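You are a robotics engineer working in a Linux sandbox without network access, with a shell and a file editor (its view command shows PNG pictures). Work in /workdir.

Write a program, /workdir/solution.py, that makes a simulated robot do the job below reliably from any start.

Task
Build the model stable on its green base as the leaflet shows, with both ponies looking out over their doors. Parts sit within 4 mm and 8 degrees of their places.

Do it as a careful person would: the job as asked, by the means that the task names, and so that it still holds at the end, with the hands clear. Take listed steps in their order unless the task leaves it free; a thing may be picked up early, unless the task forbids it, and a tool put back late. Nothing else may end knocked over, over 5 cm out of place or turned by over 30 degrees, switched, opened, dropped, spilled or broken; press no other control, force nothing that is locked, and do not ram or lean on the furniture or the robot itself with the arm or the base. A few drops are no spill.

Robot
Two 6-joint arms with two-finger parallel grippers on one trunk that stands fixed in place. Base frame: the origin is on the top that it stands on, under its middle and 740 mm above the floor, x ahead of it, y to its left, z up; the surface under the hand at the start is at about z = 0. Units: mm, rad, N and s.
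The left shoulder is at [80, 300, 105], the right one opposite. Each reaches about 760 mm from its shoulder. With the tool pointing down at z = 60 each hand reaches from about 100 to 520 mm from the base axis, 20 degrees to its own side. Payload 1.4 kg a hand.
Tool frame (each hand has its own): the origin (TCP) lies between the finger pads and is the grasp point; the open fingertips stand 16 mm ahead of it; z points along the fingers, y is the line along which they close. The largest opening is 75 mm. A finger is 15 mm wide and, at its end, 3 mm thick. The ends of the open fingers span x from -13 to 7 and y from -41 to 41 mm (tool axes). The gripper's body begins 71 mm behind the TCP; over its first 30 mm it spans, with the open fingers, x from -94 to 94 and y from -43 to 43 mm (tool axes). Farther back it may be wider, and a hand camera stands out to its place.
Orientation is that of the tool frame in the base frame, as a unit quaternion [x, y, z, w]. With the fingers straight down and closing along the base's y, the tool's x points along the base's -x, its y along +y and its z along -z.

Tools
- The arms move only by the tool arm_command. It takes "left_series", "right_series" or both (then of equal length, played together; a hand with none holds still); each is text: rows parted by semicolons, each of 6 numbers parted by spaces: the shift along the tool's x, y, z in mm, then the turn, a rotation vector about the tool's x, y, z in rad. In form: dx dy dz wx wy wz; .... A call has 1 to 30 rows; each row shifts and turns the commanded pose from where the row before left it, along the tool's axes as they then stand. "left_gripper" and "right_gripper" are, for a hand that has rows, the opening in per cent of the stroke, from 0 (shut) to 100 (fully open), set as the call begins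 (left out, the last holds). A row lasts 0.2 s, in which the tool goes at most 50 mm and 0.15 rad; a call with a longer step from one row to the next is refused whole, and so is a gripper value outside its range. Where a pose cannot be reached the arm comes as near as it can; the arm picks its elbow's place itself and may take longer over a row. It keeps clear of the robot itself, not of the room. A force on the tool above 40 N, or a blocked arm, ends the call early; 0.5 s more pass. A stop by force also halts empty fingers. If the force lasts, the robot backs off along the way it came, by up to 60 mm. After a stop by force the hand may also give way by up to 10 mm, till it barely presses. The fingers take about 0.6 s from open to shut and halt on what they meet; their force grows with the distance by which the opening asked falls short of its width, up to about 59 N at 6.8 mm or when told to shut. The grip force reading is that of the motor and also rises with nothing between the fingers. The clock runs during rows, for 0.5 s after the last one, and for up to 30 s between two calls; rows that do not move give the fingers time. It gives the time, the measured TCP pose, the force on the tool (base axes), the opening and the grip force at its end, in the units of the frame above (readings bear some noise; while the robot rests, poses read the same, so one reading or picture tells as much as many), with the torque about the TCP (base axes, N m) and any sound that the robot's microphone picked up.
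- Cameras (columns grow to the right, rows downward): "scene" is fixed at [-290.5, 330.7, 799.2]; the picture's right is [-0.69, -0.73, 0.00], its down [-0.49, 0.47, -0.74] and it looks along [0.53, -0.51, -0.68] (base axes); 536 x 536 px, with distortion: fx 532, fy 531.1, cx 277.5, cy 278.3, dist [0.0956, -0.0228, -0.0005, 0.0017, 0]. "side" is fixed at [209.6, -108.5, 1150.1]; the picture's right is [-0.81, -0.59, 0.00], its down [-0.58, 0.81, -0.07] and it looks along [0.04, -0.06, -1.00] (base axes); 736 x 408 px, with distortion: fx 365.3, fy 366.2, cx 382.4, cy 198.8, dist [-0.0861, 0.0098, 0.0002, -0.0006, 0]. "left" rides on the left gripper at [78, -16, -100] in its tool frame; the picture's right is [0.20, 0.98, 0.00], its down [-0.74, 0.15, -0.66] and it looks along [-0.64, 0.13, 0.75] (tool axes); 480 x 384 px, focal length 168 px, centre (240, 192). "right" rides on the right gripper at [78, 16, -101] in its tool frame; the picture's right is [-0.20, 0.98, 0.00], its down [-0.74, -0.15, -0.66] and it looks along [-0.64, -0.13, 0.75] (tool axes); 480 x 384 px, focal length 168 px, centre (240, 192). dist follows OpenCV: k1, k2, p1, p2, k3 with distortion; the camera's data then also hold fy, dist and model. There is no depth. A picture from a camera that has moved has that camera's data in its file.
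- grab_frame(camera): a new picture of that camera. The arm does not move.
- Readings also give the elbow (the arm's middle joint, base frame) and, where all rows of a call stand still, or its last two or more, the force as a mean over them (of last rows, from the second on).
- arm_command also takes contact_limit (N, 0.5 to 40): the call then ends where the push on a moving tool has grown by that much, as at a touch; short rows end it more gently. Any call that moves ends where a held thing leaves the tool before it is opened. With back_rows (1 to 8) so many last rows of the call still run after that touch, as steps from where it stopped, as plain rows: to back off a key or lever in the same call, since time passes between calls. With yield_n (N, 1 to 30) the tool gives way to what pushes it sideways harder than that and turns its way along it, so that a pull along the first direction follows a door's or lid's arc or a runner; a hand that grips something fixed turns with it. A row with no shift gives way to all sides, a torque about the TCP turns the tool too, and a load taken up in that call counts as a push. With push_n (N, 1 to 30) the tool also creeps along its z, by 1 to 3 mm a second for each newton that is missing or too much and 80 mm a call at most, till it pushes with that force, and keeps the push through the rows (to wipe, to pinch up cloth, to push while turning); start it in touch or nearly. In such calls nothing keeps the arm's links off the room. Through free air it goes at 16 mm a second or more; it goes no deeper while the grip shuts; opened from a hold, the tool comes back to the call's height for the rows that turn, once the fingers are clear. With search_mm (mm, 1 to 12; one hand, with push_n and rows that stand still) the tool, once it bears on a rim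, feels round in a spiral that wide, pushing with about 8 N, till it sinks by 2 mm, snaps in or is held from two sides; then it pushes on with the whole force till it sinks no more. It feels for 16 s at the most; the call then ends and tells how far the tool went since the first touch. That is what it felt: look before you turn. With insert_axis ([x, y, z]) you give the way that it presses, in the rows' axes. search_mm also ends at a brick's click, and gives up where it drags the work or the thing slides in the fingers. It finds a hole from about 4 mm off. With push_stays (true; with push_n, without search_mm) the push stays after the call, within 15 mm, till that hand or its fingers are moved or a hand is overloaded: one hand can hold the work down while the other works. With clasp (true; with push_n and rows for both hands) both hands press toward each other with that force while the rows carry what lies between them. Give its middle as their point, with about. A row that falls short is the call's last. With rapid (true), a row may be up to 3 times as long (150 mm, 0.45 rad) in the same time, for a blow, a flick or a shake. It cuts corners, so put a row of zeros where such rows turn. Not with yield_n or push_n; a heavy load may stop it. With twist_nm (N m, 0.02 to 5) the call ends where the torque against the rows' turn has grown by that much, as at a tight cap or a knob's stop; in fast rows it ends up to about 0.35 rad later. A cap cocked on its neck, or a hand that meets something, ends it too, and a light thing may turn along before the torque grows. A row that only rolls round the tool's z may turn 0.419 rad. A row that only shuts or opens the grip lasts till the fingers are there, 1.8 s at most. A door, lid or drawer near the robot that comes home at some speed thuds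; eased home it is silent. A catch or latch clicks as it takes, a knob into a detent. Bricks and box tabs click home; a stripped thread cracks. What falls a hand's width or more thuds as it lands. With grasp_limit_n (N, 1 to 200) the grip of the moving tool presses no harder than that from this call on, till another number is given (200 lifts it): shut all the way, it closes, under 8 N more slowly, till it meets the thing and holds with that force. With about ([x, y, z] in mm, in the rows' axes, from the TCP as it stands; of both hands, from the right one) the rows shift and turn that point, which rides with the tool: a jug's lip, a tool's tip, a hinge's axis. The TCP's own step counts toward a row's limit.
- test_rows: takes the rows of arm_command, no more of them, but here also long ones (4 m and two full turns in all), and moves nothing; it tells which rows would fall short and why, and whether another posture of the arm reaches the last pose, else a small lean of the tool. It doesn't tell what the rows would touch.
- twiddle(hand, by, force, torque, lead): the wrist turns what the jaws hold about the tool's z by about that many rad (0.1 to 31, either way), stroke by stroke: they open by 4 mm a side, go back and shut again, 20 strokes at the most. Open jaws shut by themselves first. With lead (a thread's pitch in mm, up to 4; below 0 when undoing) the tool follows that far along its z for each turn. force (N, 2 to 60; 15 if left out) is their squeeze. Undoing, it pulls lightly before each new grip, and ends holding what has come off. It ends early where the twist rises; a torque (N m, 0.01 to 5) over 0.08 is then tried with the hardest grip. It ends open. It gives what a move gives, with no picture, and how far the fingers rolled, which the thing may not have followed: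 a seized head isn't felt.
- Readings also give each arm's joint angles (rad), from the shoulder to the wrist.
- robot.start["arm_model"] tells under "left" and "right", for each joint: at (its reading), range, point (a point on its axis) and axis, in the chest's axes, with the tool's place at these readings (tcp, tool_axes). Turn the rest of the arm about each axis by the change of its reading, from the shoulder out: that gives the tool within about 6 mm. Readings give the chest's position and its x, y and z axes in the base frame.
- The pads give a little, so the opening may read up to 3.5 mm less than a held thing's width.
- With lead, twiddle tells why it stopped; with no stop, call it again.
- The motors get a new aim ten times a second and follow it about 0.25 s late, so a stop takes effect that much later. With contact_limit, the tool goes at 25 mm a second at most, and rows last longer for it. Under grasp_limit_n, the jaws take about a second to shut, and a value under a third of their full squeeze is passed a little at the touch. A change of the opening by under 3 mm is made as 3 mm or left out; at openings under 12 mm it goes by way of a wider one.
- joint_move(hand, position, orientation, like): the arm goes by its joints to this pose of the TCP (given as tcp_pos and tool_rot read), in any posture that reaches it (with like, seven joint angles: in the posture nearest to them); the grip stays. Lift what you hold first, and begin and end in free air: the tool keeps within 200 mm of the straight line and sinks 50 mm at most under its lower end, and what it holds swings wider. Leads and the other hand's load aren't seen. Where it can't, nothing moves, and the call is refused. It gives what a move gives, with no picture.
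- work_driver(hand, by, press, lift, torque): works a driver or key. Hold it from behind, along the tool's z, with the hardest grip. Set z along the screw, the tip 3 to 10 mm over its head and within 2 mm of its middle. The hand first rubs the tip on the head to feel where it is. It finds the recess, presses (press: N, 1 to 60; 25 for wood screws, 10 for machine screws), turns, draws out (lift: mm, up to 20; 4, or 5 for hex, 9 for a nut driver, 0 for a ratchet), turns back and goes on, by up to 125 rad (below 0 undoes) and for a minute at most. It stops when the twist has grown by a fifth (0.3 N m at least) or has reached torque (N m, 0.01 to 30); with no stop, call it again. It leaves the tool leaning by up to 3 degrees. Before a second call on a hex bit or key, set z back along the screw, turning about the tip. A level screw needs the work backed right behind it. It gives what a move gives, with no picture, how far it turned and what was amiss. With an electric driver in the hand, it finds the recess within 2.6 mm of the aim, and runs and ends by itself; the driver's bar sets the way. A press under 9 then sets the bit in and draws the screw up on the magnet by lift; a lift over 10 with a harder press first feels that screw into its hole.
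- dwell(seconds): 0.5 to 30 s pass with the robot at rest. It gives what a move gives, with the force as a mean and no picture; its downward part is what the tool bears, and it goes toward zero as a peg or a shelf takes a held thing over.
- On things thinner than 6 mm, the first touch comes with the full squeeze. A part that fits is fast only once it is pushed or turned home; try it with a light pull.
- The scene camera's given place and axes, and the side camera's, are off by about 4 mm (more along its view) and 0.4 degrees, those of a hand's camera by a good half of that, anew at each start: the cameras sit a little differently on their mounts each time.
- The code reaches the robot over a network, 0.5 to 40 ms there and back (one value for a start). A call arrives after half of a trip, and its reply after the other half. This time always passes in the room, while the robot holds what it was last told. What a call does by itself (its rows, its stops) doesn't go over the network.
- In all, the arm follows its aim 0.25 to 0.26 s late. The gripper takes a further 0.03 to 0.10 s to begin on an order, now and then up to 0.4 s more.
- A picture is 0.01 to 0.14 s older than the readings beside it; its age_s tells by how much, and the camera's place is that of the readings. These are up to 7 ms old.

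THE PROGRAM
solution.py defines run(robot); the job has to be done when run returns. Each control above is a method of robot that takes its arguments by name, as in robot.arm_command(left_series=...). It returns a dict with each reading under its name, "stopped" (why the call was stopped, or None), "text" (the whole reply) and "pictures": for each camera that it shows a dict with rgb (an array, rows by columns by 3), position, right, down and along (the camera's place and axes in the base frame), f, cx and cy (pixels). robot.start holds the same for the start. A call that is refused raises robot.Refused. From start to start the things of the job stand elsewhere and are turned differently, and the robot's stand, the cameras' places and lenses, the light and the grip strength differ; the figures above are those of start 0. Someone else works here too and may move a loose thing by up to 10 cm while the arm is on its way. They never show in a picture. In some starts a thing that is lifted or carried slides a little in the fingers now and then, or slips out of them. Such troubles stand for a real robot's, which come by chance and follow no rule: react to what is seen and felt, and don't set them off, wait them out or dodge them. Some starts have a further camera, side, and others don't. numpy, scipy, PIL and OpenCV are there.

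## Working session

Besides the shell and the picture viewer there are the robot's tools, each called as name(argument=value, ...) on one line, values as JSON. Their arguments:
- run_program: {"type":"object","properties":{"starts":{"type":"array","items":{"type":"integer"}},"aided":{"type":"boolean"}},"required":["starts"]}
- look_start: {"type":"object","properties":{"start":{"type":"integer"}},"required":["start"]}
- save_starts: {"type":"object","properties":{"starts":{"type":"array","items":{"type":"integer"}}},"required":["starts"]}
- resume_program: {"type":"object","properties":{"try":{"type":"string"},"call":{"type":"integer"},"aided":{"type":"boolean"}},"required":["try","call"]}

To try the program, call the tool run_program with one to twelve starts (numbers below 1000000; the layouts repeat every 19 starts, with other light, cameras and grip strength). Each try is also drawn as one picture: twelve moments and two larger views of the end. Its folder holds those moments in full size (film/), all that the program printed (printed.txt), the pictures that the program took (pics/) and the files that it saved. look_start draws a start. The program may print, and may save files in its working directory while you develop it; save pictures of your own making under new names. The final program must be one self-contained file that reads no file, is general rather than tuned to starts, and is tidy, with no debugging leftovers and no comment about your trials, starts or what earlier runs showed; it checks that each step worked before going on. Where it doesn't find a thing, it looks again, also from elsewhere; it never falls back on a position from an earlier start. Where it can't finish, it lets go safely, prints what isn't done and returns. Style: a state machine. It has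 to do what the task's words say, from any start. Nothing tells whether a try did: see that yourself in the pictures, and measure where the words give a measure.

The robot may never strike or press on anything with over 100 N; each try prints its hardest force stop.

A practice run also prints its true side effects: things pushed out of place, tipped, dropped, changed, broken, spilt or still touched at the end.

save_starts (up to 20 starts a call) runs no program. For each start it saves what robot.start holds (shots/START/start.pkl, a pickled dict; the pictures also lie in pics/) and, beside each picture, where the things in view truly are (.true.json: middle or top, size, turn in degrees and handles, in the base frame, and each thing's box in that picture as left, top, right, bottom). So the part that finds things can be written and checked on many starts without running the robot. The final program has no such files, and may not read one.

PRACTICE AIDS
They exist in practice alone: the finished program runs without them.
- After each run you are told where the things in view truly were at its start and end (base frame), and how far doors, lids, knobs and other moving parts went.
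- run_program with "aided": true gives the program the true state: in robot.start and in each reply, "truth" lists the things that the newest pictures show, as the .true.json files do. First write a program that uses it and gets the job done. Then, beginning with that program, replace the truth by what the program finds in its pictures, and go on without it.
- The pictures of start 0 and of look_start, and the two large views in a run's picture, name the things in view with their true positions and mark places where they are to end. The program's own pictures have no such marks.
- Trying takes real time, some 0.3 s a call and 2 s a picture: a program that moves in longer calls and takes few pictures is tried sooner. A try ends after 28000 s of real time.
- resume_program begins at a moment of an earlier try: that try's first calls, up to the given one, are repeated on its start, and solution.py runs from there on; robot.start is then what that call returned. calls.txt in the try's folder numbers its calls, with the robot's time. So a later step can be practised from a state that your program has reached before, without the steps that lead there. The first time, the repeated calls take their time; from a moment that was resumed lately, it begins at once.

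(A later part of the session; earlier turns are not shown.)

```bash
cd /workdir; cat src/35_finding.py src/60_room.py
```

```text
# ---------------------------------------------------------------- finding things by their colours

# Colours that tell things apart: chroma, brightness, the spread of that brightness, and the paints that show them.
COLOURS = (((0.72, 0.12), 4.8, 0.40, ("table", "rack", "rack side")),
           ((0.22, 0.93), 4.6, 0.40, ("grass", "green top")),
           ((1.45, -1.2), 4.3, 0.45, ("red", "red top")),
           ((-0.1, 0.00), 4.4, 0.28, ("slate",)),
           ((0.08, 0.02), 5.1, 0.28, ("white", "grey coat")),
           ((-0.85, 0.05), 5.0, 0.30, ("water",)),
           ((0.90, 0.45), 4.9, 0.25, ("straw",)),
           ((1.55, 0.25), 4.6, 0.35, ("gold",)),
           ((1.35, -0.45), 4.2, 0.35, ("brown coat",)))
COLOUR = {PAINT[paint]: index for index, colour in enumerate(COLOURS) for paint in colour[3]}
COLOUR[PAINT["paper"]] = len(COLOURS)  # White with a print of any colour.


def colour_evidence(view):
    """For each colour and pixel, from 1 if it shows that colour to -1 if it shows another."""
    rgb = cv2.GaussianBlur(view.rgb, (3, 3), 0.7)
    wood = np.all(abs(tone(rgb) - TONES[PAINT["table"]]) < (0.35, 0.15, 0.7), -1)
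    _, patches = cv2.connectedComponents(cv2.erode(wood.astype(np.uint8), np.ones((7, 7))))
    wood = (patches > 0) & (np.bincount(patches.ravel())[patches] > 1500)
    if wood.any():
        rgb *= np.array(PAINTS["table"]) / np.median(rgb[wood], 0)
    tones, likeness = tone(rgb), []
    for chroma, brightness, spread, _ in COLOURS:
        vivid, angle = norm(chroma), np.arctan2(chroma[1], chroma[0])
        miss = (tones - (*chroma, brightness)) @ rot_z(angle)[:3, :3] / (0.13 + 0.14 * vivid, 0.08 + 0.05 * vivid, spread)
        likeness.append((1 + np.sum(miss ** 2, -1) / 8) ** -5.5)
    likeness = np.array(likeness, np.float32)
    likeness[0] *= 2
    shares = likeness / (likeness.sum(0) + 0.001)
    wood, white = shares[COLOUR[PAINT["table"]]], shares[COLOUR[PAINT["white"]]]
    evidence = [-white, *(2 * shares[1:] - 1), white - wood]  # Wood is everywhere, so it speaks for nothing.
    return np.array([0.5 * (plane + cv2.dilate(plane, np.ones((3, 3)))) for plane in evidence])


def over_table(view, camera):
    """The pixels that look at the table."""
    rays = view.rays(np.dstack(np.meshgrid(*map(np.arange, view.size)))) @ camera[:3, :3].T
    ahead = camera[0, 3] - camera[2, 3] * rays[..., 0] / np.minimum(rays[..., 2], -1e-6)
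    return (rays[..., 2] < 0) & (ahead > 0) & (ahead < 720)


def covered(view, items):
    """The pixels at which these shapes would show, with a margin."""
    rows, columns = np.mgrid[1:view.size[1]:3, 1:view.size[0]:3]
    seen = Render(view, items).cast(np.column_stack([columns.ravel(), rows.ravel()]))[0] >= 0
    return cv2.dilate(cv2.resize(seen.reshape(rows.shape).astype(np.uint8), tuple(view.size)), np.ones((5, 5))) > 0


class Looks:
    """Points of the telling colours on some shapes, and from which sides each of them is seen."""
    BEARINGS, HEIGHTS = 16, 4

    def __init__(self, items, view, random):
        telling = [(shape, T) for shape, T in items if shape.telling]
        dots = []
        for shape, T in telling:
            places, normals, paints = shape.dots(max(200 // len(telling), 70), random)
            dots.append((apply(T, places), normals @ T[:3, :3].T, paints))
        self.places, self.normals, paints = (np.concatenate(values) for values in zip(*dots))
        self.colours = np.array([COLOUR[paint] for paint in paints])
        areas = np.bincount(self.colours, norm(self.normals, axis=1))
        self.paints = set(paints)
        self.weights = np.sqrt(areas.max() / np.maximum(areas, 1))  # A small patch of another colour tells much.
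        self.normals *= self.weights[self.colours, None]
        self.radius = norm(self.places[:, :2], axis=1).mean()
        self.seen = np.zeros((self.HEIGHTS, self.BEARINGS, len(paints)), bool)
        for height, bearing in np.ndindex(self.seen.shape[:2]):
            back = inverse(rot_z(2 * np.pi * bearing / self.BEARINGS) @ rot_y(0.35 * (height + 0.5))
                           @ shift(z=600) @ rot_x(np.pi))
            points = apply(back, self.places)
            _, found, planes = Render(view, [(shape, back @ T) for shape, T in items]).cast(view.project(points))
            self.seen[height, bearing] = (found == paints) & (np.sum(planes * points, 1) < 1.01)

    def seen_from(self, ways, yaws):
        """Which points are seen from these directions, when the shapes are turned by these angles."""
        bearings = np.rint((np.arctan2(ways[:, 1], ways[:, 0]) - yaws) * self.BEARINGS / (2 * np.pi)).astype(int)
        heights = (np.arctan2(norm(ways[:, :2], axis=1), ways[:, 2]) / 0.35).astype(int)
        return self.seen[np.minimum(heights, self.HEIGHTS - 1), bearings % self.BEARINGS]


class Search:
    """Seeks a thing that rests on the table in one picture."""
    NEAREST, FARTHEST = 60.0, 700.0

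    def __init__(self, view, camera, evidence, looks, random):
        self.view, self.camera, self.evidence, self.looks, self.random = view, camera, evidence, looks, random

    def guesses(self, count):
        """Random places (x, y, yaw) that put a point of the thing onto a pixel of its colour."""
        guesses, camera, looks = [np.zeros((0, 3))], self.camera, self.looks
        for colour in np.unique(looks.colours):
            rows, columns = np.nonzero(cv2.blur(self.evidence[colour], (3, 3)) > 0.3)
            if len(rows) > 8:
                share = min(int(count * np.mean(looks.colours == colour)), 20 * len(rows))
                chosen, yaw = self.random.integers(len(rows), size=share), self.random.uniform(-np.pi, np.pi, share)
                dot = self.random.choice(looks.places[looks.colours == colour], share)
                rays = self.view.rays(np.column_stack([columns[chosen], rows[chosen]])) @ camera[:3, :3].T
                way = rays * (dot[:, 2:] - camera[2, 3]) / np.minimum(rays[:, 2:], -1e-6)
                middle = (way + camera[:3, 3]) @ (1, 1j, 0) - np.exp(1j * yaw) * (dot @ (1, 1j, 0))
                guesses.append(np.column_stack([middle.real, middle.imag, yaw])[norm(way, axis=1) < self.FARTHEST])
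        guesses = np.vstack(guesses)
        return guesses[guesses[:, 0] > 0]

    def scores(self, guesses):
        """For each guess, about how many pixels the thing would explain, less those that speak against it."""
        view, looks, back = self.view, self.looks, inverse(self.camera)
        turns = back[:3, :3] @ Rotation.from_rotvec(guesses[:, 2:] * UP).as_matrix()
        points = turns @ looks.places.T + apply(back, guesses * (1, 1, 0))[:, :, None]
        depth = np.maximum(points[:, 2], self.NEAREST)
        areas = np.maximum(-np.sum(turns @ looks.normals.T * points, 1), 0) * view.focal ** 2 / norm(points, axis=1) ** 3
        areas *= looks.seen_from(self.camera[:3, 3] - guesses * (1, 1, 0), guesses[:, 2])
        u, v = (np.rint(points[:, k] / depth * view.focal + view.centre[k]).astype(int) for k in (0, 1))
        inside = (depth > self.NEAREST) & (u >= 0) & (u < view.size[0]) & (v >= 0) & (v < view.size[1])
        return np.sum(areas * inside * (self.evidence[looks.colours, v * inside, u * inside] - 0.02), 1)

    def score(self, things, camera):
        """The same, pixel by pixel, for things as they are now thought to stand."""
        step = 1 + int(self.looks.radius / 35)
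        rows, columns = np.mgrid[:self.view.size[1]:step, :self.view.size[0]:step].reshape(2, -1)
        render = Render(self.view, [(thing.shape, inverse(camera) @ thing.world) for thing in things])
        paints = render.cast(np.column_stack([columns, rows]))[1]
        return step ** 2 * sum(self.looks.weights[COLOUR[paint]] * np.sum(
            self.evidence[COLOUR[paint], rows[paints == paint], columns[paints == paint]]) for paint in self.looks.paints)


def best_places(searches, guesses, count):
    """The few best places (score, x, y, yaw) near these guesses, judged by all searches together."""
    def judge(places):
        return sum(search.scores(places) for search in searches)

    def differ(places, other):
        return (norm(places[:, :2] - other[:2], axis=1) > 0.3 * radius) | (abs(wrap(places[:, 2] - other[2])) > 0.5)

    radius, random = searches[0].looks.radius, searches[0].random
    scores, results = judge(guesses) if len(guesses) else [], np.zeros((0, 4))
    for _ in range(count):
        if len(guesses):
            first = best = guesses[scores.argmax()]
            for width in (0.5, 0.5, 0.4, 0.4, 0.3, 0.2, 0.1):
                steps = random.normal(size=(50, 3)) * width * (radius, radius, 0.6) * 0.05 ** random.random((50, 3))
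                tries = np.vstack([best, best + apply(rot_z(best[2]), steps)])
                values = judge(tries)
                best = tries[values.argmax()]
            if values.max() > 10 and differ(results[:, 1:], best).all():
                results = np.vstack([results, np.r_[values.max(), best]])
            other = differ(guesses, first) & differ(guesses, best)
            guesses, scores = guesses[other], scores[other]
    return results[np.argsort(-results[:, 0])]
# ---------------------------------------------------------------- the room

class Shot:
    """A picture with the readings of its moment, and the loose thing that it is about, if any."""

    def __init__(self, arm, view, reply, subject=None):
        self.arm, self.view, self.reply, self.subject = arm, view, reply, subject
        self.support, self.fitted = {}, False

    def outline(self, *things):
        """How many points of these things' outlines should show, and how many of them do."""
        return np.sum([(0, 0)] + [self.support.get(thing, (0, 0)) for thing in things], 0)

    def share(self, *things):
        expected, found = self.outline(*things)
        return self.fitted * found / (expected + 5)

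    def belies(self, *things):
        """Whether it shows that these things are not where they are thought to be."""
        expected, found = self.outline(*things)
        return found < 0.35 * expected - 2

    def evidence(self):
        return colour_evidence(self.view)


class Room:
    """The robot, the kit and what is known of where they are."""
    ON_TABLE = np.array([1, 1, 0, 0, 0, 0.012])
    SLIDE = np.array([3, 0, 3, 0, 0.05, 0])
    SIGHT = 650.0

    def __init__(self, robot):
        self.robot, self.reply, self.estimate = robot, robot.start, Estimate()
        self.arms = [Arm(self, side, robot.start) for side in SIDES]
        self.table = Frame("table", None, np.eye(4), Shape().box((-100, -1500, -20), (700, 1500, 0), "table").done())
        self.trunk = Frame("trunk", None, np.eye(4), trunk_shape())
        self.base, self.leaflet, self.roof, self.trough = map(Thing, (BASE, LEAFLET, ROOF, TROUGH))
        self.post_rack, self.panel_rack, *self.ponies = map(Thing, (POST_RACK, PANEL_RACK, *PONIES))
        depth = RACK_TOP - RACK_FLOOR
        self.rack_seats = [Seat(POST, self.post_rack, shift(x, 0, RACK_FLOOR), depth) for x in POST_HOLES]
        self.rack_seats += [Seat(VANE, self.post_rack, flat(VANE_HOLE, 0, np.pi / 2, RACK_FLOOR), depth)]
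        self.rack_seats += [Seat(kind, self.panel_rack, shift(0, y, RACK_FLOOR), depth)
                            for kind, y in zip([WALL] * 4 + [DIVIDER] + [DOOR] * 2, PANEL_SLOTS)]
        self.loose = [self.base, self.panel_rack, self.roof, self.post_rack, self.leaflet, self.trough, *self.ponies]
        self.things = self.loose + [Thing(seat.kind, seat) for seat in self.rack_seats]
        self.vane = next(thing for thing in self.things if thing.kind is VANE)
        self.steps = stable_seats(self.base, self.roof)
        for thing in self.things:
            self.estimate.add(thing, np.zeros(6) if thing in self.loose else (0.4, 0.4, 0, 0.005, 0.001, 0.005))
        self.lost = set(self.loose)

    def call(self, control, **arguments):
        try:
            reply = getattr(self.robot, control)(**arguments)
        except self.robot.Refused as refusal:
            raise Trouble(f"the robot refused a call ({refusal})") from None
        if control != "grab_frame":
            self.reply = reply
            self.read(reply)
        return reply

    def read(self, reply):
        for arm in self.arms:
            arm.read(reply)

    def known(self):
        return [thing for thing in self.things if self.lost.isdisjoint(thing.chain())]

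    def family(self, thing):
        """A thing with all that stands on it."""
        return [other for other in self.things if thing in other.chain()]

    def stand(self, thing, world, doubt):
        """Takes a thing to stand on the table below this pose, give or take so many mm."""
        self.estimate.put(thing, None, flat(*world[:2, 3], heading(world)), doubt * self.ON_TABLE)

    def occupant(self, seat):
        return next((thing for thing in self.things if thing.seat is seat), None)

    def vacant(self, seats):
        return [seat for seat in seats if self.occupant(seat) is None]

    def in_place(self, thing):
        return any(thing.seat in step for step in self.steps)

    def lose(self, thing):
        """Takes a thing to be somewhere on the table."""
        self.stand(thing, thing.world, 0)
        self.lost.add(thing)
        if thing not in self.loose:
            self.loose.append(thing)

    def use(self, arm):
        """Gets the other arm out of this one's way."""
        for other in self.arms:
            if other is not arm:
                other.park()
        return arm

    def nearest_arm(self, frame):
        return min(self.arms, key=lambda arm: norm(arm.tool.shoulder - frame.world[:3, 3]))

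    def robot_parts(self, arm):
        """What of the robot may be in this arm's way or sight."""
        return [self.trunk] + [limb for other in self.arms if other is not arm for limb in other.limbs]

    def space(self, arm, *without, alone=False, table=True):
        """What an arm has to keep clear of; if alone, with the other arm parked."""
        frames = [self.trunk] + [thing for thing in self.known() if thing not in without]
        solids = [(frame.world @ T, half) for frame in frames for T, half in frame.shape.solids]
        for other in self.arms:
            if arm and other is not arm:
                solids += [(limb.world @ T, half + (35 if alone else 10))
                           for limb in (other.parked_limbs if alone else other.limbs) for T, half in limb.shape.solids]
        return Space(solids + [TABLE_SOLID] * table)

    def shoot(self, arm, subject=None, doubt=0.0):
        """Takes a picture; its subject may have been nudged by so many mm since the last one."""
        if subject:
            subject = subject.chain()[-1]
            self.estimate.loosen(subject, doubt * self.ON_TABLE)
        shot = Shot(arm, View(self.call("grab_frame", camera=arm.side)["pictures"][arm.side]), self.reply, subject)
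        if arm.held:
            self.track(shot, arm.held, adjoint(inverse(arm.held.local)) * self.SLIDE)
        return shot

    def track(self, shot, thing, root):
        """Follows a thing that may have slid or sunk far; the columns of root are its likely twists in its own frame."""
        back, root = inverse(shot.arm.camera.world), root[:, root.any(0)]
        others = [(other.shape, back @ other.world) for other in self.known() + shot.arm.fingers + [self.table]
                  if other is not thing]
        change, gain = match_outline(shot.view, thing.shape, back @ thing.world, others, root, self.estimate.random)
        if gain > 0.07:
            self.note("TRACK", thing, gain, twist(change))
            thing.local = thing.local @ twist(change)
            self.estimate.widen(thing, 0.5 * adjoint(thing.local) @ root)

    def observe(self, shot):
        """Fits all that is known to a picture, leaving out what does not agree with it."""
        arm = shot.arm
        self.read(shot.reply)
        near = [thing for thing in self.known() if apart(thing.world, arm.camera.world)[0] < self.SIGHT]
        others, before = [self.table, arm.limbs[-1]] + self.robot_parts(arm), self.estimate.remember()
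        if shot.subject in (self.base, self.post_rack, self.panel_rack):
            others += [thing for thing in near if thing.chain()[-1] not in (shot.subject, arm.tool)]
            near = [thing for thing in near if thing not in others]
        shot.support = support = self.estimate.observe(shot.view, arm.camera, near + arm.fingers, others)
        expected, found = shot.outline(*near)
        misfits = [thing for thing in near if support[thing][1] < 0.45 * support[thing][0]]
        shot.fitted = found > 20 + 0.4 * expected
        if not shot.fitted:
            self.estimate.recall(before)
        elif shot.outline(*misfits)[1] > 5:
            self.estimate.recall(before)
            self.estimate.observe(shot.view, arm.camera, [thing for thing in near if thing not in misfits] + arm.fingers,
                                  others + misfits)

    def refit(self, shot, thing, spread, own_axes=True):
        """Fits a picture both as if a thing had stayed and as if it had shifted, and keeps what it bears out."""
        before, family = self.estimate.remember(), self.family(thing)
        self.observe(shot)
        stayed, after, result = shot.share(*family), self.estimate.remember(), (shot.support, shot.fitted)
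        self.estimate.recall(before)
        self.estimate.loosen(thing, spread, own_axes)
        self.observe(shot)
        self.note("refit", thing, stayed, shot.share(*family))
        if shot.share(*family) < stayed + 0.08:
            self.estimate.recall(after)
            shot.support, shot.fitted = result

    def searches(self, thing, shots):
        """A search for a lost thing, with all that stands on it, in each picture."""
        random, searches = self.estimate.random, {}
        looks = Looks([(member.shape, inverse(thing.world) @ member.world) for member in self.family(thing)],
                      shots[0].view, random)
        for shot in shots:
            self.read(shot.reply)
            arm, back = shot.arm, inverse(shot.arm.camera.world)
            known = self.known() + arm.fingers + [arm.limbs[-1]] + self.robot_parts(arm)
            unexplained = over_table(shot.view, arm.camera.world)
            unexplained &= ~covered(shot.view, [(frame.shape, back @ frame.world) for frame in known])
            searches[shot] = Search(shot.view, arm.camera.world, shot.evidence * unexplained, looks, random)
        return searches

    def try_place(self, thing, place, searches):
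        """Fits a thing to its best pictures from a first guess. Tells how well they bear it out, and what is then known."""
        before, outline, colour = self.estimate.remember(), np.zeros(2), 0.0
        self.stand(thing, flat(*place), 10)
        scores = {shot: search.scores(place[None])[0] for shot, search in searches.items()}
        for shot in sorted(scores, key=scores.get, reverse=True)[:3]:
            if scores[shot] > 0.1 * max(scores.values()):
                self.observe(shot)
                outline += shot.outline(*self.family(thing))
        for shot, search in searches.items():
            self.read(shot.reply)
            colour += search.score(self.family(thing), shot.arm.camera.world)
        place, after = np.array([*thing.world[:2, 3], heading(thing.world)]), self.estimate.remember()
        merit = np.clip(outline[1] / (outline[0] + 10) - 0.25, 0, 0.2 if thing in self.ponies else 1) * colour
        self.estimate.recall(before)
        return merit, place, after

    def find(self, thing, shots):
        """Seeks a lost thing in these pictures by its colours, and takes the place at which its outline fits best."""
        searches = self.searches(thing, shots)
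        guesses = np.vstack([best_places([search], search.guesses(2000), 3) for search in searches.values()])[:, 1:]
        guesses = np.vstack([guesses, guesses + (0, 0, np.pi)])
        if thing is self.leaflet:
            guesses = guesses[np.cos(guesses[:, 2]) > 0.5]
        places = best_places(list(searches.values()), guesses, 6)
        places = places[places[:, 0] > 0.3 * places[:, 0].max(initial=0), 1:]
        self.lost.remove(thing)
        trials = [self.try_place(thing, place, searches) for place in places[:4]]
        if trials:
            trials.append(self.try_place(thing, max(trials, key=lambda trial: trial[0])[1] + (0, 0, np.pi), searches))
        merit, _, memory = max(trials, key=lambda trial: trial[0], default=(0, None, None))
        if merit > 0:
            self.estimate.recall(memory)
        else:
            self.lost.add(thing)
        self.read(self.reply)
        return merit > 0

    def tell_head_from_tail(self, pony, shots):
        """Turns a pony round if these pictures show it that way."""
        place = np.array([*pony.world[:2, 3], heading(pony.world)])
        self.lost.add(pony)
        searches = self.searches(pony, shots)
        self.lost.remove(pony)
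        kept, turned = (self.try_place(pony, place + (0, 0, turn), searches) for turn in (0, np.pi))
        self.note("head", pony, float(kept[0]), float(turned[0]))
        if turned[0] > kept[0]:
            self.estimate.recall(turned[2])
        self.observe(shots[-1])
```

```bash
cd /workdir; cat src/80_handling.py src/90_job.py
```

```text
# ---------------------------------------------------------------- looking for things

def survey(room):
    """Looks over the table with both hands' cameras and seeks what is lost."""
    shots = []
    for arm in room.arms:
        if arm.tool.world[2, 3] < 150 and not room.known():
            reach, bearing = norm((arm.tool.world[:3, 3] - arm.tool.shoulder)[:2]), arm.posture[0] * SIDES[arm.side] / DEG
            arm.slide(arm.station(reach, 180, 15, bearing), arm.station(200, 185, 9, bearing), step=20)
            arm.grip(30)
        room.use(arm)
        jitter = room.estimate.random.uniform(-12, 12) * bool(room.known())
        for reach, height, tilt, bearings in ((200, 185, 9, (-45, -5, 35, 72)), (220, 268, 28, (-40, 10, 60))):
            for bearing in bearings:
                with contextlib.suppress(NoWay):
                    arm.travel(arm.station(reach, height, tilt, bearing + jitter))
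                    shots.append(room.shoot(arm))
        arm.park()
    for thing in room.loose * 2:
        if thing in room.lost and room.find(thing, shots) and thing in (room.panel_rack, room.roof, room.leaflet):
            for shot in shots:
                room.observe(shot)
    for shot in shots:
        room.observe(shot)
    room.read(room.reply)


def inspect(room, thing, arm=None):
    """Has a close look at a thing. If it is not where it was thought to be, seeks it, also from elsewhere."""
    arm, whole, shots = room.use(arm or room.nearest_arm(thing)), thing.chain()[-1], []
    for viewpoint in itertools.islice(arm.viewpoints(apply(thing.world, thing.shape.corners.mean(0))), 3):
        arm.travel(viewpoint)
        shots.append(shot := room.shoot(arm, thing, 3))
        room.refit(shot, whole, 12 * room.ON_TABLE)
        room.note("inspect", thing, *shot.outline(thing), *shot.outline(*room.family(whole)))
        if thing in room.ponies:
            room.tell_head_from_tail(thing, shots)
        if thing.parent is room.panel_rack:
            for panel in room.family(room.panel_rack):
                if panel is not room.panel_rack and shot.share(panel) < 0.6 and shot.outline(panel)[0] > 20:
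                    room.refit(shot, panel, (0.5, 0.5, 0, 0.07, 0, 0.005))
        if shot.share(*room.family(whole)) > 0.45:
            return
    room.note("SEEK", whole)
    room.lost.add(whole)
    if not room.find(whole, shots):
        raise Trouble(f"the {whole.name} is not where it was")


# ---------------------------------------------------------------- handling parts

def take(arm, thing, grip):
    """Goes to a thing with open fingers, looking as it goes, and shuts them on it. Tells its pose in the hand."""
    room, kind = arm.room, thing.kind
    arm.withdraw()
    arm.grip(grip.width + 2 * kind.room)
    entry = Planner(room, thing).way_in(arm, grip, thing.world, kind.room)
    if entry is None:
        raise Trouble(f"there is no way to the {thing.name}")
    back = entry[:3, 3] - (thing.world @ grip.pose)[:3, 3]
    arm.travel(entry)
    shot = arm.look(thing, 1.5)
    for part in (1, 0.5, 0, 0):
        if shot.belies(*room.family(thing.chain()[-1])):
            raise Trouble(f"the {thing.name} is not where it was")
        arm.slide(pose(p=part * back) @ thing.world @ grip.pose, step=8)
        shot = arm.look(thing, 0.3)
        miss = untwist(inverse(arm.tool.world) @ thing.world @ grip.pose)
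        room.note("take", thing, inverse(thing.world @ grip.pose) @ pose(p=-part * back) @ arm.tool.world, *shot.outline(thing), *shot.outline(*room.family(thing.chain()[-1])))
        if not part and norm(miss[:3]) < 3:
            break
    if norm(miss[:3]) > 5:
        raise Trouble(f"the fingers do not get to the {thing.name}")
    arm.grip(0, grasp_limit_n=kind.force)
    arm.send([arm.command] * 3)
    room.note("opening %.1f" % arm.opening)
    if abs(arm.opening - grip.width + 1) > 3:
        raise Trouble(f"the fingers missed the {thing.name}")
    return twist(miss * (1, 0, 1, 0, 1, 0)) @ inverse(grip.pose)


def pick_up(move):
    """Takes a thing and draws it out of its seat."""
    arm, thing, room = move.arm, move.thing, move.arm.room
    out, source = pose(p=(10 + (thing.seat.depth if thing.seat else 0)) * thing.world[:3, 2]), thing.parent
    in_hand = take(arm, thing, move.grip)
    room.estimate.put(thing, arm.tool, in_hand, (1, 0.4, 1, 0.015, 0.02, 0.015), own_axes=False)
    arm.held, arm.held_width, thing.seat = thing, move.grip.width, None
    arm.slide(out @ arm.tool.world, step=5, free=False)
    shot = arm.look(source, 1)
    room.note("in hand", thing, thing.local @ move.grip.pose, *shot.outline(thing), "opening %.1f" % arm.opening)


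def slide_base(move):
    """Drags the base over the table, pulling the farther the more it lags."""
    arm, base, goal, room = move.arm, move.thing, move.seat.world, move.arm.room
    take(arm, base, move.grip)
    aim = arm.tool.world
    for _ in range(3):
        held, start, aim = inverse(arm.tool.world) @ base.world, aim, goal @ inverse(base.world) @ aim
        arm.slide(aim, start=start, step=6, free=False)
        room.stand(base, arm.tool.world @ held, 4)
        arm.look(base)
        room.note("drag", base, inverse(goal) @ base.world)
        distance, angle = apart(base.world, goal)
        if distance < 5 and angle < 2 * DEG:
            break
    arm.release()
    arm.withdraw()
    arm.look(base, 3)


def let_go(move):
    """Opens the fingers, which leaves the thing in its seat."""
    arm, thing, seat, room = move.arm, move.thing, move.seat, move.arm.room
    arm.release()
    if seat.parent is None:
        room.stand(thing, thing.world, 2)
    else:
        thing.seat = seat
        room.estimate.put(thing, seat.parent, seat.local, np.zeros(6))
    arm.withdraw()


def swivel(move):
    """Turns the vane in its hole."""
    arm, vane = move.arm, move.thing
    hand = shift(z=2) @ inverse(take(arm, vane, move.grip))
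    arm.slide(*(T @ hand for T in line(vane.world, move.seat.world, 15, 0.2)), free=False)
    let_go(move)


def sits_well(arm, thing):
    """Looks whether a thing sits in its seat."""
    room, seat = arm.room, thing.seat
    room.estimate.put(thing, seat.parent, seat.local, (1, 1, 1, 0.02, 0.02, 0.02))
    shot = arm.look(thing, 1)
    room.track(shot, thing, np.diag([1, 1, 2 + thing.kind.drop / 3, 0, 0, 0]))
    room.refit(shot, thing, (2, 2, 3, 0.05, 0.05, 0.05))
    room.note("left", thing, inverse(seat.world) @ thing.world, *shot.outline(thing))
    distance, angle = apart(seat.world, thing.world)
    if distance > 3 or angle > 6 * DEG or shot.belies(thing):
        return False
    if thing.kind is not ROOF:
        room.estimate.put(thing, seat.parent, seat.local, (0.3, 0.3, 0.1, 0.003, 0.003, 0.01))
    return True


class Insertion:
    """Sets the held thing into a seat. It is tipped so that one corner dips in first, that corner is pushed into
    the seat's corner, and there the thing is righted while it goes down."""
    HOVER, PUSH, ATTEMPTS = 5.0, 0.6, 5

    def __init__(self, move):
        self.arm, self.room, self.thing, self.seat, self.turn = move.arm, move.arm.room, move.thing, move.seat, move.turn
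        self.foot, self.signs = self.thing.kind.foot, np.array(move.corner)
        self.corner, self.square = np.r_[self.signs * self.foot.half, 0], self.signs.all()
        self.inset, self.dip = self.foot.inset, self.foot.dip
        self.posts = [self.room.occupant(socket) for socket in self.seat.between]

    @property
    def rim(self):
        """The thing's pose when its foot is level with the rim, or with the tops of the posts."""
        if self.posts:
            return span(*(apply(post.world, POST_HEIGHT * UP) for post in self.posts)) @ rot_z(self.turn)
        return self.seat.world @ rot_z(self.turn) @ shift(z=self.seat.depth)

    def hand(self, inset, height, tipped=1.0):
        """The tool's pose with the low corner that far inside its place and that high over the rim."""
        return self.rim @ self.foot.tipped(self.signs, inset, height, tipped) @ inverse(self.thing.local)

    def miss(self):
        """How far the low corner is inside its place along x and y, how high it is, and how far the other end is off
        to the side."""
        relative, inward = inverse(self.rim) @ self.thing.world, np.where(self.signs, -self.foot.sense * self.signs, 1)
        x, y, z = (apply(relative, self.corner) - self.corner) * np.r_[inward, 1]
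        return x, y, z, apply(relative, -self.corner)[1] + self.corner[1]

    def measure(self, label):
        self.arm.look(self.seat.parent, 0.5)
        self.room.note(label, np.array(self.miss()), untwist(inverse(self.rim) @ self.thing.world)[3:] / DEG)
        return self.miss()

    def check_hold(self):
        """Looks whether the thing has slid in the fingers, and whether its seat is still there."""
        room, parent = self.room, self.seat.parent
        for post in self.posts:
            room.estimate.loosen(post, (0, 0, 0, 0.008, 0.008, 0))
        if parent is room.roof:
            room.estimate.loosen(room.roof, (1, 1, 0.5, 0.005, 0.005, 0.005))
        shot = room.shoot(self.arm, parent, 2)
        room.refit(shot, self.thing, (4, 0.2, 4, 0.005, 0.08, 0.005), own_axes=False)
        room.note("hold", self.thing.local, *shot.outline(self.thing), *shot.outline(*room.family(parent)))
        if shot.belies(*room.family(parent)):
            raise Trouble(f"the {parent.name} is not where it was")

    def aim(self):
        """Brings the low corner over its way in."""
        for _ in range(5):
            self.arm.slide(self.hand(self.inset, self.HOVER), step=4)
            x, y, z, aside = self.measure("hover")
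            x, y = (x, y) - self.inset * abs(self.signs)
            if self.square:
                good = max(abs(x), abs(y)) < 2
            else:
                good = max(abs(x) / 2, abs(y), abs(aside)) < 0.8 or not self.seat.depth
            if good and abs(z - self.HOVER) < 2.5:
                break

    def cornered(self, height, tipped=1.0):
        """The goal that keeps the low corner pushed into the seat's corner."""
        if not self.square:
            return self.hand(-2.5, height, tipped)
        force = self.rim[:3, :2] @ self.signs * self.foot.sense * self.PUSH
        return self.arm.pressing(self.hand(0, height, tipped), apply(self.rim, self.corner), force)

    def enter(self):
        """Tries to get the foot in and tells whether it is."""
        arm, depth = self.arm, self.seat.depth
        arm.slide(self.hand(self.inset, -self.dip), step=3, free=False)
        self.measure("dip")
        arm.slide(self.hand(0, -self.dip), last := self.cornered(-self.dip), step=2, free=False)
        x, y, z, _ = self.measure("push")
        if self.square and min(x, y) < -4 + self.foot.sense:
            self.dip += 1.2
            return False
        if z > 0.5:
            return False
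        deep = min(depth + 2.5, 10)
        arm.slide(self.cornered(-min(self.dip + 3 * self.square + 1, deep)), self.cornered(-deep, 0),
                  step=3, start=last, free=False)
        x, y, z, aside = self.measure("righted")
        middle = (inverse(self.rim) @ self.thing.world)[2, 3]
        if depth < 6:
            return middle < -1.2 and max(abs(x), abs(y), abs(aside)) < 0.8 - 0.6 * middle
        return max(z, 2 * middle - z) < -4

    def lower(self):
        """Takes the thing down to where it is let go, easing it where it sticks. Tells whether it got there."""
        self.posts, guided = [], bool(self.seat.between)
        bottom = -self.seat.depth + (self.thing.kind.drop if guided else 0) - 1
        for height in [*np.arange(-40, bottom + 5, -35), bottom]:
            for _ in range(3):
                self.arm.slide(self.hand(0, height, 0), step=5, free=False)
                z = self.measure("lower")[2]
                if z < height + 5:
                    break
                self.room.note("STICKS")
                self.arm.slide(self.hand(0, z + 3, 0), step=4, free=False)
            else:
                return guided and z < -50
        return True

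    def lift(self):
        height = max(-self.miss()[2], 0) + self.HOVER + 2
        self.arm.slide(shift(z=height) @ self.arm.tool.world, step=4, free=False)

    def run(self):
        self.room.note("signs", self.signs)
        heights = self.HOVER + np.array([5, 1] if self.posts else [15, 10, 5, 1])
        starts = [self.hand(self.inset, height) for height in heights]
        self.arm.travel(next((T for T in starts if solve(self.arm.tool.shoulder, T, 0.01) is not None), starts[-1]))
        for _ in range(self.ATTEMPTS):
            self.check_hold()
            self.aim()
            if (not self.seat.depth or self.enter()) and self.lower():
                return
            self.room.note("RETRY")
            self.posts = [self.room.occupant(socket) for socket in self.seat.between]
            self.lift()
        raise Trouble(f"the {self.thing.name} does not go in")
# ---------------------------------------------------------------- the job

class Job:
    """The state machine. Each state is a method that does one step and returns the next state, or None at the end."""
    PATIENCE = 8

    def __init__(self, robot):
        self.room = Room(robot)
        self.goal = self.thing = self.move = None
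        self.arranged, self.troubles, self.moves, self.setbacks = False, [], 0, 0

    def run(self):
        state = self.survey
        while state:
            state = self.step(state)

    def step(self, state):
        try:
            return state()
        except Trouble as trouble:
            self.room.note("TROUBLE", trouble)
            self.troubles.append(str(trouble))
            if state == self.give_up:
                return self.report
            return self.recover if len(self.troubles) < self.PATIENCE else self.give_up

    @property
    def carrier(self):
        return next((arm for arm in self.room.arms if arm.held), None)

    def survey(self):
        """Finds all that is lost."""
        room = self.room
        survey(room)
        needed = room.lost - {room.leaflet}
        if needed:
            raise Trouble("not found: " + ", ".join(sorted(thing.name for thing in needed)))
        return self.onward()

    def onward(self):
        if not self.arranged:
            return self.arrange
        return self.place if self.carrier else self.choose

    def arrange(self):
        """Slides the base to where there is room to build on it."""
        inspect(self.room, self.room.base)
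        self.move = base_move(self.room) if len(self.troubles) < 4 else None
        if self.move:
            self.room.use(self.move.arm)
            slide_base(self.move)
        self.arranged = True
        return self.choose

    def choose(self):
        """Takes up the next place and its part."""
        seat, self.thing = next_goal(self.room) or (None, None)
        if seat is not self.goal:
            self.goal, self.troubles, self.moves = seat, [], 0
        if seat is None:
            return self.finish
        self.moves += 1
        if self.moves > 2 * self.PATIENCE:
            raise Trouble(f"the {self.thing.name} gets no nearer to its place")
        return self.prepare if self.thing is self.room.roof and self.moves < 4 else self.plan

    def prepare(self):
        """Turns the vane, if need be, so that it can be taken once the roof is on."""
        self.move = None
        inspect(self.room, self.room.vane)
        self.move = early_swivel(self.room)
        return self.turn if self.move else self.plan

    def plan(self):
        self.move = None
        inspect(self.room, self.thing)
        self.move = move = Planner(self.room, self.thing).next_move(self.goal)
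        if move is None:
            raise Trouble(f"no hand can bring the {self.thing.name} to its place")
        self.room.note("=====", self.thing, self.goal.local[:2, 3], move.arm.side, move.seat is self.goal, inverse(move.grip.pose), move.cost)
        return self.turn if move.dragged else self.pick

    def turn(self):
        self.room.note("===== swivel False", self.move.cost)
        self.room.use(self.move.arm)
        swivel(self.move)
        return self.check

    def pick(self):
        self.room.use(self.move.arm)
        self.setbacks = 0
        pick_up(self.move)
        return self.place

    def place(self):
        """Sets the part in. If it keeps failing with this hold, sets it aside to be taken anew."""
        arm, planner = self.room.use(self.carrier), Planner(self.room, self.thing)
        move = planner.onward(arm, [self.move.seat] * (self.setbacks < 2))
        move = move or planner.onward(arm, planner.resting_places(self.goal))
        if move is None:
            raise Trouble(f"there is no place for the {self.thing.name}")
        if move.seat is not self.move.seat:
            self.room.note("ASIDE")
        self.move = move
        Insertion(move).run()
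        let_go(move)
        return self.check

    def check(self):
        """Makes sure that the part sits in its seat, with a second look from elsewhere if it does not seem to."""
        arm, thing, seat = self.move.arm, self.move.thing, self.move.seat
        if seat.parent is not None and not sits_well(arm, thing):
            for viewpoint in itertools.islice(arm.viewpoints(apply(seat.world, thing.shape.corners.mean(0))), 1):
                arm.travel(viewpoint)
            if not sits_well(arm, thing):
                thing.seat = Seat(thing.kind, seat.parent, thing.local, seat.depth, seat.between)
                raise Trouble(f"the {thing.name} does not sit well")
        return self.choose

    def recover(self):
        """Frees the hands from whatever they touch and looks again."""
        room, move = self.room, self.move
        if move:
            move.thing.failures.append(move)
        self.setbacks += 1
        for arm in room.arms:
            if arm.held and arm.opening < EMPTY:
                room.lose(arm.held)
                arm.held = None
            if arm.shut and not arm.held:
                arm.release()
            arm.withdraw()
        if room.lost - {room.leaflet}:
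            return self.survey
        if self.carrier and move.seat.parent:
            inspect(room, move.seat.parent, self.carrier)
        return self.onward()

    def give_up(self):
        """Sets down what is held and clears the hands."""
        room, arm = self.room, self.carrier
        if arm and arm.opening > EMPTY:
            arm.withdraw()
            planner = Planner(room, arm.held)
            move = planner.onward(arm, planner.resting_places(self.goal))
            with contextlib.suppress(Trouble):
                if move:
                    Insertion(move).run()
                    let_go(move)
        for arm in room.arms:
            if arm.shut:
                arm.release()
        return self.finish

    def finish(self):
        with contextlib.suppress(Trouble):
            self.room.use(None)
        return self.report

    def report(self):
        missing = [seat.kind.name for step in self.room.steps for seat in self.room.vacant(step)]
        print(f"Not in place: {', '.join(missing)} ({self.troubles[-1]})." if missing else "The stable is built.")


def run(robot):
    Job(robot).run()
```

```bash
cd /workdir; cat src/40_space.py src/45_parts.py
```

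```text
# ---------------------------------------------------------------- free space

def beads(a, b, radius, count):
    """Balls (x, y, z, radius) along a line."""
    return np.column_stack([np.linspace(a, b, count), np.full(count, radius)])


def camera_mount(side):
    sign = SIDES[side]
    axes = np.array([(0.203 * sign, 0.979, 0), (-0.738, 0.153 * sign, -0.657), (-0.643, 0.133 * sign, 0.754)]).T
    return pose(Rotation.from_matrix(axes).as_matrix(), (78, -16 * sign, -100.5))


def finger_balls():
    """Balls that fill the finger on the side of +y, with its pad at y = 0."""
    balls = []
    for z in (14.5, 9, 3, -4, -12, -21, -31, -42, -54):
        front, back, inner, outer = (np.interp(-z, -FINGER[:, 0], FINGER[:, k]) for k in range(1, 5))
        radius = (outer - inner) / 2
        ends = (front + 1 - radius, inner + radius, z), (back + min(radius, 4), inner + radius, z)
        balls.append(beads(*ends, radius, 2 + int((front - back) / (4 * radius + 2))))
    return np.vstack(balls + [beads((-2, 15, -66), (-80, 15, -66), 12, 5)])


def gripper_balls(side):
    """Balls that fill the gripper's body and the camera, in the tool's frame."""
    lens = camera_mount(side)[:3, 3] + (7, 0, -8)
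    rails = [beads((x, -36, -86), (x, 36, -86), 15, 5) for x in (-5, -30, -55, -80)]
    return np.vstack(rails + [beads((-44, 0, -115), (-44, 0, -175), 38, 3), beads((-10, 0, -135), lens, 10, 7),
                              [(*lens, 21)]])


FULL_OPENING = 75.0
FINGER_BALLS = finger_balls()
GRIPPER_BALLS = {side: gripper_balls(side) for side in SIDES}
LINK_BALLS = {1: beads((0, 0, 130), (0, 0, UPPER_ARM), 45, 4), 2: beads((-60, 0, 50), FOREARM, 42, 5),
              3: beads((0, 0, WRIST), (-65, 0, WRIST), 40, 3)}


def outline_balls(shape):
    """Points on the edges of a shape's solids."""
    points = []
    for T, half in shape.solids:
        for k, signs in itertools.product(range(3), itertools.product((-1, 1), repeat=2)):
            ends = np.array([np.insert(signs, k, end) for end in (-1, 1)]) * half
            points.append(beads(*apply(T, ends), 0, 2 + int(half[k] / 7)))
    return np.vstack(points)


def moved_balls(T, balls):
    return np.column_stack([apply(T, balls[:, :3]), balls[:, 3]])


def hand_balls(side, opening):
    finger = FINGER_BALLS + (0, opening / 2, 0, 0)
    return np.vstack([finger, finger * (1, -1, 1, 1), GRIPPER_BALLS[side]])


def own_gap(tool, q, hand):
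    """How far the hand is from where the robot keeps it off its own upper arm and shoulder."""
    if q[2] < 1.9:
        return np.inf
    frames = links(np.array([0, 0, SHOULDERS[tool.side][2]]), tool.read_angles(q))
    balls = moved_balls(frames[6], hand)
    along = apply(inverse(frames[1]), balls[:, :3])
    along[:, 2] -= np.clip(along[:, 2], 0, UPPER_ARM)
    foot = np.maximum(abs(balls[:, :3]) - (38, 100, 54), 0)
    return np.min(np.minimum(norm(along, axis=1) - 49, norm(foot, axis=1) - 5) - balls[:, 3])


TABLE_SOLID = shift(z=-500), (3000, 3000, 500)
LIMBS = {link: Shape().box(low, high, "unknown").done() for link, low, high in (
    (1, (-42, -42, 0), (42, 42, UPPER_ARM + 42)), (2, (-100, -42, 0), (0, 42, FOREARM[2] + 40)),
    (3, (-95, -40, 0), (40, 40, WRIST + 40)), (6, (-100, -50, -190), (18, 50, -64)))}


def trunk_shape():
    """The robot's mast with its foot, and the shoulders on their plates."""
    shape = Shape().box((-46, -46, 0), (46, 46, 75), "unknown").box((-30, -25, 75), (25, 25, 650), "unknown")
    for x, y, z in SHOULDERS.values():
        shape.box((x - 40, y - 40, 0), (x + 40, y + 40, z), "unknown")
        shape.box((x - 40, y - 100, 0), (x + 40, y + 100, 5), "unknown")
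    return shape.done()


class Space:
    """Boxes to keep clear of."""

    def __init__(self, solids):
        self.solids = solids
        backs = np.array([inverse(T) for T, _ in solids], np.float32)
        self.turns = backs[:, :3, :3].transpose(1, 0, 2).reshape(-1, 3)
        self.shifts = backs[:, :3, 3].T[:, :, None]
        self.halves = np.array([half for _, half in solids], np.float32).T[:, :, None]

    def with_solids(self, solids):
        return Space(self.solids + solids)

    def gaps(self, balls):
        """How far each ball is from the nearest box."""
        local = (self.turns @ balls[:, :3].T.astype(np.float32)).reshape(3, -1, len(balls)) + self.shifts
        beyond = abs(local) - self.halves
        outside = np.sqrt(np.sum(np.maximum(beyond, 0) ** 2, 0)) + np.minimum(beyond.max(0), 0)
        return outside.min(0) - balls[:, 3]

    def gap(self, balls):
        return float(self.gaps(balls).min())

    def arm_gaps(self, tool, q, hand):
        """The gaps of an arm in this posture, beginning with those of the balls that ride with the tool."""
        frames = links(tool.shoulder, q)
        balls = [moved_balls(frames[6], hand)] + [moved_balls(frames[k], LINK_BALLS[k]) for k in LINK_BALLS]
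        return np.append(self.gaps(np.vstack(balls)), 2 * own_gap(tool, q, hand))

    def arm_gap(self, tool, q, hand):
        return float(self.arm_gaps(tool, q, hand).min())


def way_out(tool, T, hand, space, clear=14.0):
    """The nearest pose clear of everything that the hand can go to in a straight line without turning, or None."""
    level = np.cross(T[:3, 1], UP)
    ways = np.array([UP, -T[:3, 2], UP + level, UP - level, level, -level])
    ways, least = list(ways / norm(ways, axis=1, keepdims=True)), None
    for length in range(0, 150, 10):
        for way in ways.copy():
            there = pose(p=length * way) @ T
            q = solve(tool.shoulder, there, 0.03)
            gap = -np.inf if q is None else space.arm_gap(tool, q, hand)
            least = min(gap - 0.7, 4) if least is None else least
            if gap > clear:
                return there
            if not gap > least:
                ways = [other for other in ways if other is not way]
    return None


JOINT_REACH = np.array([500.0, 500.0, 450.0, 340.0, 280.0, 130.0])


def joint_distance(a, b):
    return norm((a - b) * JOINT_REACH, axis=-1)


def find_way(start, goal, gap, random, margin=25.0):
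    """Postures that lead from start to goal with gap(q) above a margin, which may narrow near the ends; or None."""
    ends = [(q, min(margin, gap(q) - 2)) for q in (start, goal)]

    def spare(q):
        return gap(q) - min([margin] + [least + 0.08 * joint_distance(q, end) for end, least in ends])

    def advance(a, b):
        """The farthest posture toward b that can be reached from a, and whether that is b."""
        length, gone, reached = joint_distance(a, b), 0.0, a
        while True:
            q = a + (b - a) * min(gone / max(length, 1e-9), 1)
            room = spare(q)
            if room < 0:
                return reached, False
            if gone >= length:
                return b, True
            reached, gone = q, gone + max(6.0, 0.8 * room)

    def grow(tree, target):
        nearest = min(tree, key=lambda way: joint_distance(way[-1], target))
        reached, arrived = advance(nearest[-1], target)
        if arrived or joint_distance(reached, nearest[-1]) > 10:
            tree.append(nearest + [reached])
        return arrived

    def shorten(way):
        for _ in range(25 * (len(way) > 2)):
            i, j = sorted(random.choice(len(way) - 1, 2, replace=False))
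            a, b = (way[k] + (way[k + 1] - way[k]) * random.random() for k in (i, j))
            if advance(a, b)[1]:
                way = way[:i + 1] + [a, b] + way[j + 1:]
        return way

    if advance(start, goal)[1]:
        return [start, goal]
    trees = [[start]], [[goal]]
    for turn in range(400):
        mine, other = trees[turn % 2], trees[1 - turn % 2]
        middle = start + (goal - start) * random.random() + np.array([0, -0.15, -0.15, 0, 0, 0])
        target = np.clip(middle + random.normal(size=6) * min(0.15 + turn / 300, 0.7), JOINT_LOW + 0.05, JOINT_HIGH - 0.05)
        grow(mine, target)
        if grow(other, mine[-1][-1]):
            return shorten(trees[0][-1] + trees[1][-1][-2::-1])
    return None
# ---------------------------------------------------------------- the kinds of parts and how they may be held

class Grip:
    """A way to hold a part: the tool's pose in the part's frame, the width between the pads, and how poor it is."""

    def __init__(self, tool, width, cost=0.0):
        self.pose, self.width, self.cost = tool, width, cost


def grip_at(point, yaw, tilt, width, cost=0.0, outward=0.0):
    """A grip from above; the angles are in degrees."""
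    tool = shift(*point) @ rot_z(yaw * DEG) @ shift(outward) @ rot_y(np.pi - tilt * DEG)
    return Grip(tool, width, cost + ((tilt - 12) / 35) ** 2)


class Foot:
    """The end of a part that goes into a seat (or over it, if it is a cap), given by half its length and width.
    It is fed in tipped, with its far ends higher by rise; its low corner dips in at some inset from its place."""

    def __init__(self, half, inset, dip, rise, cap=False):
        self.half, self.inset, self.dip, self.sense = np.array(half, float), inset, dip, -1 if cap else 1
        self.tips = np.minimum(np.arctan2(rise, 2 * self.half - 3), 16 * DEG)
        self.corners = sorted({(x, y * int(self.half[1] > 0)) for x in (1, -1) for y in (1, -1)})

    def tipped(self, corner, inset, height, part=1.0):
        """The part's pose over the seat's rim, with that corner low, so far inside its place and so high."""
        about_y, about_x = part * self.tips * corner * (1, -1)
        return (shift(*np.multiply(corner, -inset * self.sense), height)
                @ about(np.r_[self.half * corner, 0], twist((0, 0, 0, about_x, about_y, 0))))


class Kind:
    """What parts of one kind share. They look the same after a turn of 2 pi / turns; the open fingers leave them
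    some room on each side; they are let go at a drop above their seat's floor."""

    def __init__(self, name, shape, grips=(), foot=None, turns=1, room=10.0, force=50.0, drop=0.0):
        self.name, self.shape, self.grips, self.foot = name, shape, grips, foot
        self.turns, self.room, self.force, self.drop = turns, room, force, drop


def panel_grips(heights):
    return [grip_at((0, 0, z), yaw, tilt, 5, cost + abs(outward + 4) / 25, outward) for z, cost in heights
            for yaw in (0, 180) for tilt in (0, 10, 17, 24, 30, 36) for outward in (-34, -28, -16, -4, 8, 20, 26)]


def post_grips():
    return [grip_at((0, 0, z), yaw, tilt, 18, (z - 76) / 40) for z in (76, 88, 100) for yaw in (0, 90, 180, 270)
            for tilt in (0, 10, 20, 30, 38, 46, 54)]


def pony_grips():
    return [grip_at((x, 0, 47), yaw, tilt, 16, abs(x + 4) / 15) for x in (-4, -15, 8) for yaw in (0, 180)
            for tilt in range(-40, 51, 10)]


def trough_grips():
    return [grip_at((0, 0, 24.5), yaw, tilt, width, width / 50) for yaw, width in ((0, 22), (90, 50), (180, 22), (270, 50))
            for tilt in (-20, -10, 0, 10, 20, 30)]


def roof_grips():
    return [grip_at((0, 0, z), yaw, tilt, 26, z - 63) for yaw, z in ((0, 63), (90, 65), (180, 63), (270, 65))
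            for tilt in (0, 10, 20, 28, 36, 44)]


def vane_grips():
    return [grip_at((0, 0, 48), yaw, tilt, 6, outward=-3) for yaw in (0, 180) for tilt in (0, 10, 20, 28, 36, 44, 52)]


def base_grips():
    """One fingertip in a socket, the other at the base's edge."""
    spans = [(x, -68.2, 57.6, abs(x) / 100) for x in (-110, 0, 110)] + [(0, 93.2, 7.6, 2)]
    return [grip_at((x, y, 25.5), yaw, 20, width, cost, -5.5) for x, y, width, cost in spans for yaw in (0, 180)]


WALL_GRIPS, PANEL_FOOT = panel_grips([(57, 0), (70, 0.6), (84, 1.5)]), Foot((PANEL_HALF, 0), 2.5, 3.5, 7)
BASE = Kind("base", base_shape(), base_grips(), room=6.5)
POST = Kind("post", post_shape(), post_grips(), Foot((9, 9), 4.5, 3.6, 5.5), 4, room=7)
WALL = Kind("wall", wall_shape(), WALL_GRIPS, PANEL_FOOT, 2, room=6)
DIVIDER = Kind("divider", divider_shape(), WALL_GRIPS, PANEL_FOOT, 2, room=6)
DOOR = Kind("door", door_shape(), panel_grips([(42, 0), (49, 0.3), (56, 1)]), PANEL_FOOT, 2, room=6, drop=16)
ROOF = Kind("roof", roof_shape(), roof_grips(), Foot((122, 67), 1.5, 3.6, 5.5, cap=True), 2, room=8)
TROUGH = Kind("trough", trough_shape(), trough_grips(), Foot((25, 11), 4.5, 3, 5.5), 2, force=30)
PONIES = [Kind(coat + " pony", pony_shape(coat + " coat"), pony_grips(), Foot((29, 14), 4.5, 3, 5.5), room=8, force=30)
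          for coat in ("brown", "grey")]
VANE = Kind("vane", vane_shape(), vane_grips(), Foot((2.1, 2.1), 2.1, 2.5, 5.5), room=8)
LEAFLET, POST_RACK = Kind("leaflet", leaflet_shape()), Kind("post rack", post_rack_shape())
PANEL_RACK = Kind("panel rack", panel_rack_shape())


class Thing(Frame):
    """A thing of the job. It stands in a seat, or else on the table, or it is in a hand."""

    def __init__(self, kind, seat=None):
        super().__init__(kind.name, seat and seat.parent, seat.local if seat else np.eye(4), kind.shape)
        self.kind, self.seat, self.failures = kind, seat, []


class Seat:
    """A place for a part, as its pose on a parent (or the table). It sinks so deep into a hole, or else into the
    grooves of the posts that stand in two other seats."""

    def __init__(self, kind, parent, local, depth, between=()):
        self.kind, self.parent, self.local, self.depth, self.between = kind, parent, local, depth, between

    @property
    def world(self):
        return self.local if self.parent is None else self.parent.world @ self.local


def stable_seats(base, roof):
    """The places of all parts on the base, step by step as the leaflet shows them."""
    groove, sunk, middle = POST_HEIGHT - SOCKET_DEPTH, BASE_TOP - RECESS_DEPTH, STALLS[0][1]
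    posts = [Seat(POST, base, shift(x, y, BASE_TOP - SOCKET_DEPTH), SOCKET_DEPTH) for x, y in SOCKETS]

    def panels(kind, *pairs):
        return [Seat(kind, base, span(*(np.r_[SOCKETS[k], BASE_TOP] for k in pair)), groove, [posts[k] for k in pair])
                for pair in pairs]

    return [[Seat(TROUGH, base, shift(*TROUGH_PLACE, sunk), RECESS_DEPTH)],
            [Seat(kind, base, flat(x, y, -np.pi / 2, sunk), RECESS_DEPTH) for kind, (x, y) in zip(PONIES, STALLS)],
            posts, panels(DIVIDER, (4, 1)), panels(WALL, (0, 1), (1, 2), (3, 0), (5, 2)), panels(DOOR, (3, 4), (4, 5)),
            [Seat(ROOF, base, shift(0, middle, 116.5), 5.5)],
            [Seat(VANE, roof, shift(z=CUPOLA_TOP - 14), 14)]]
```

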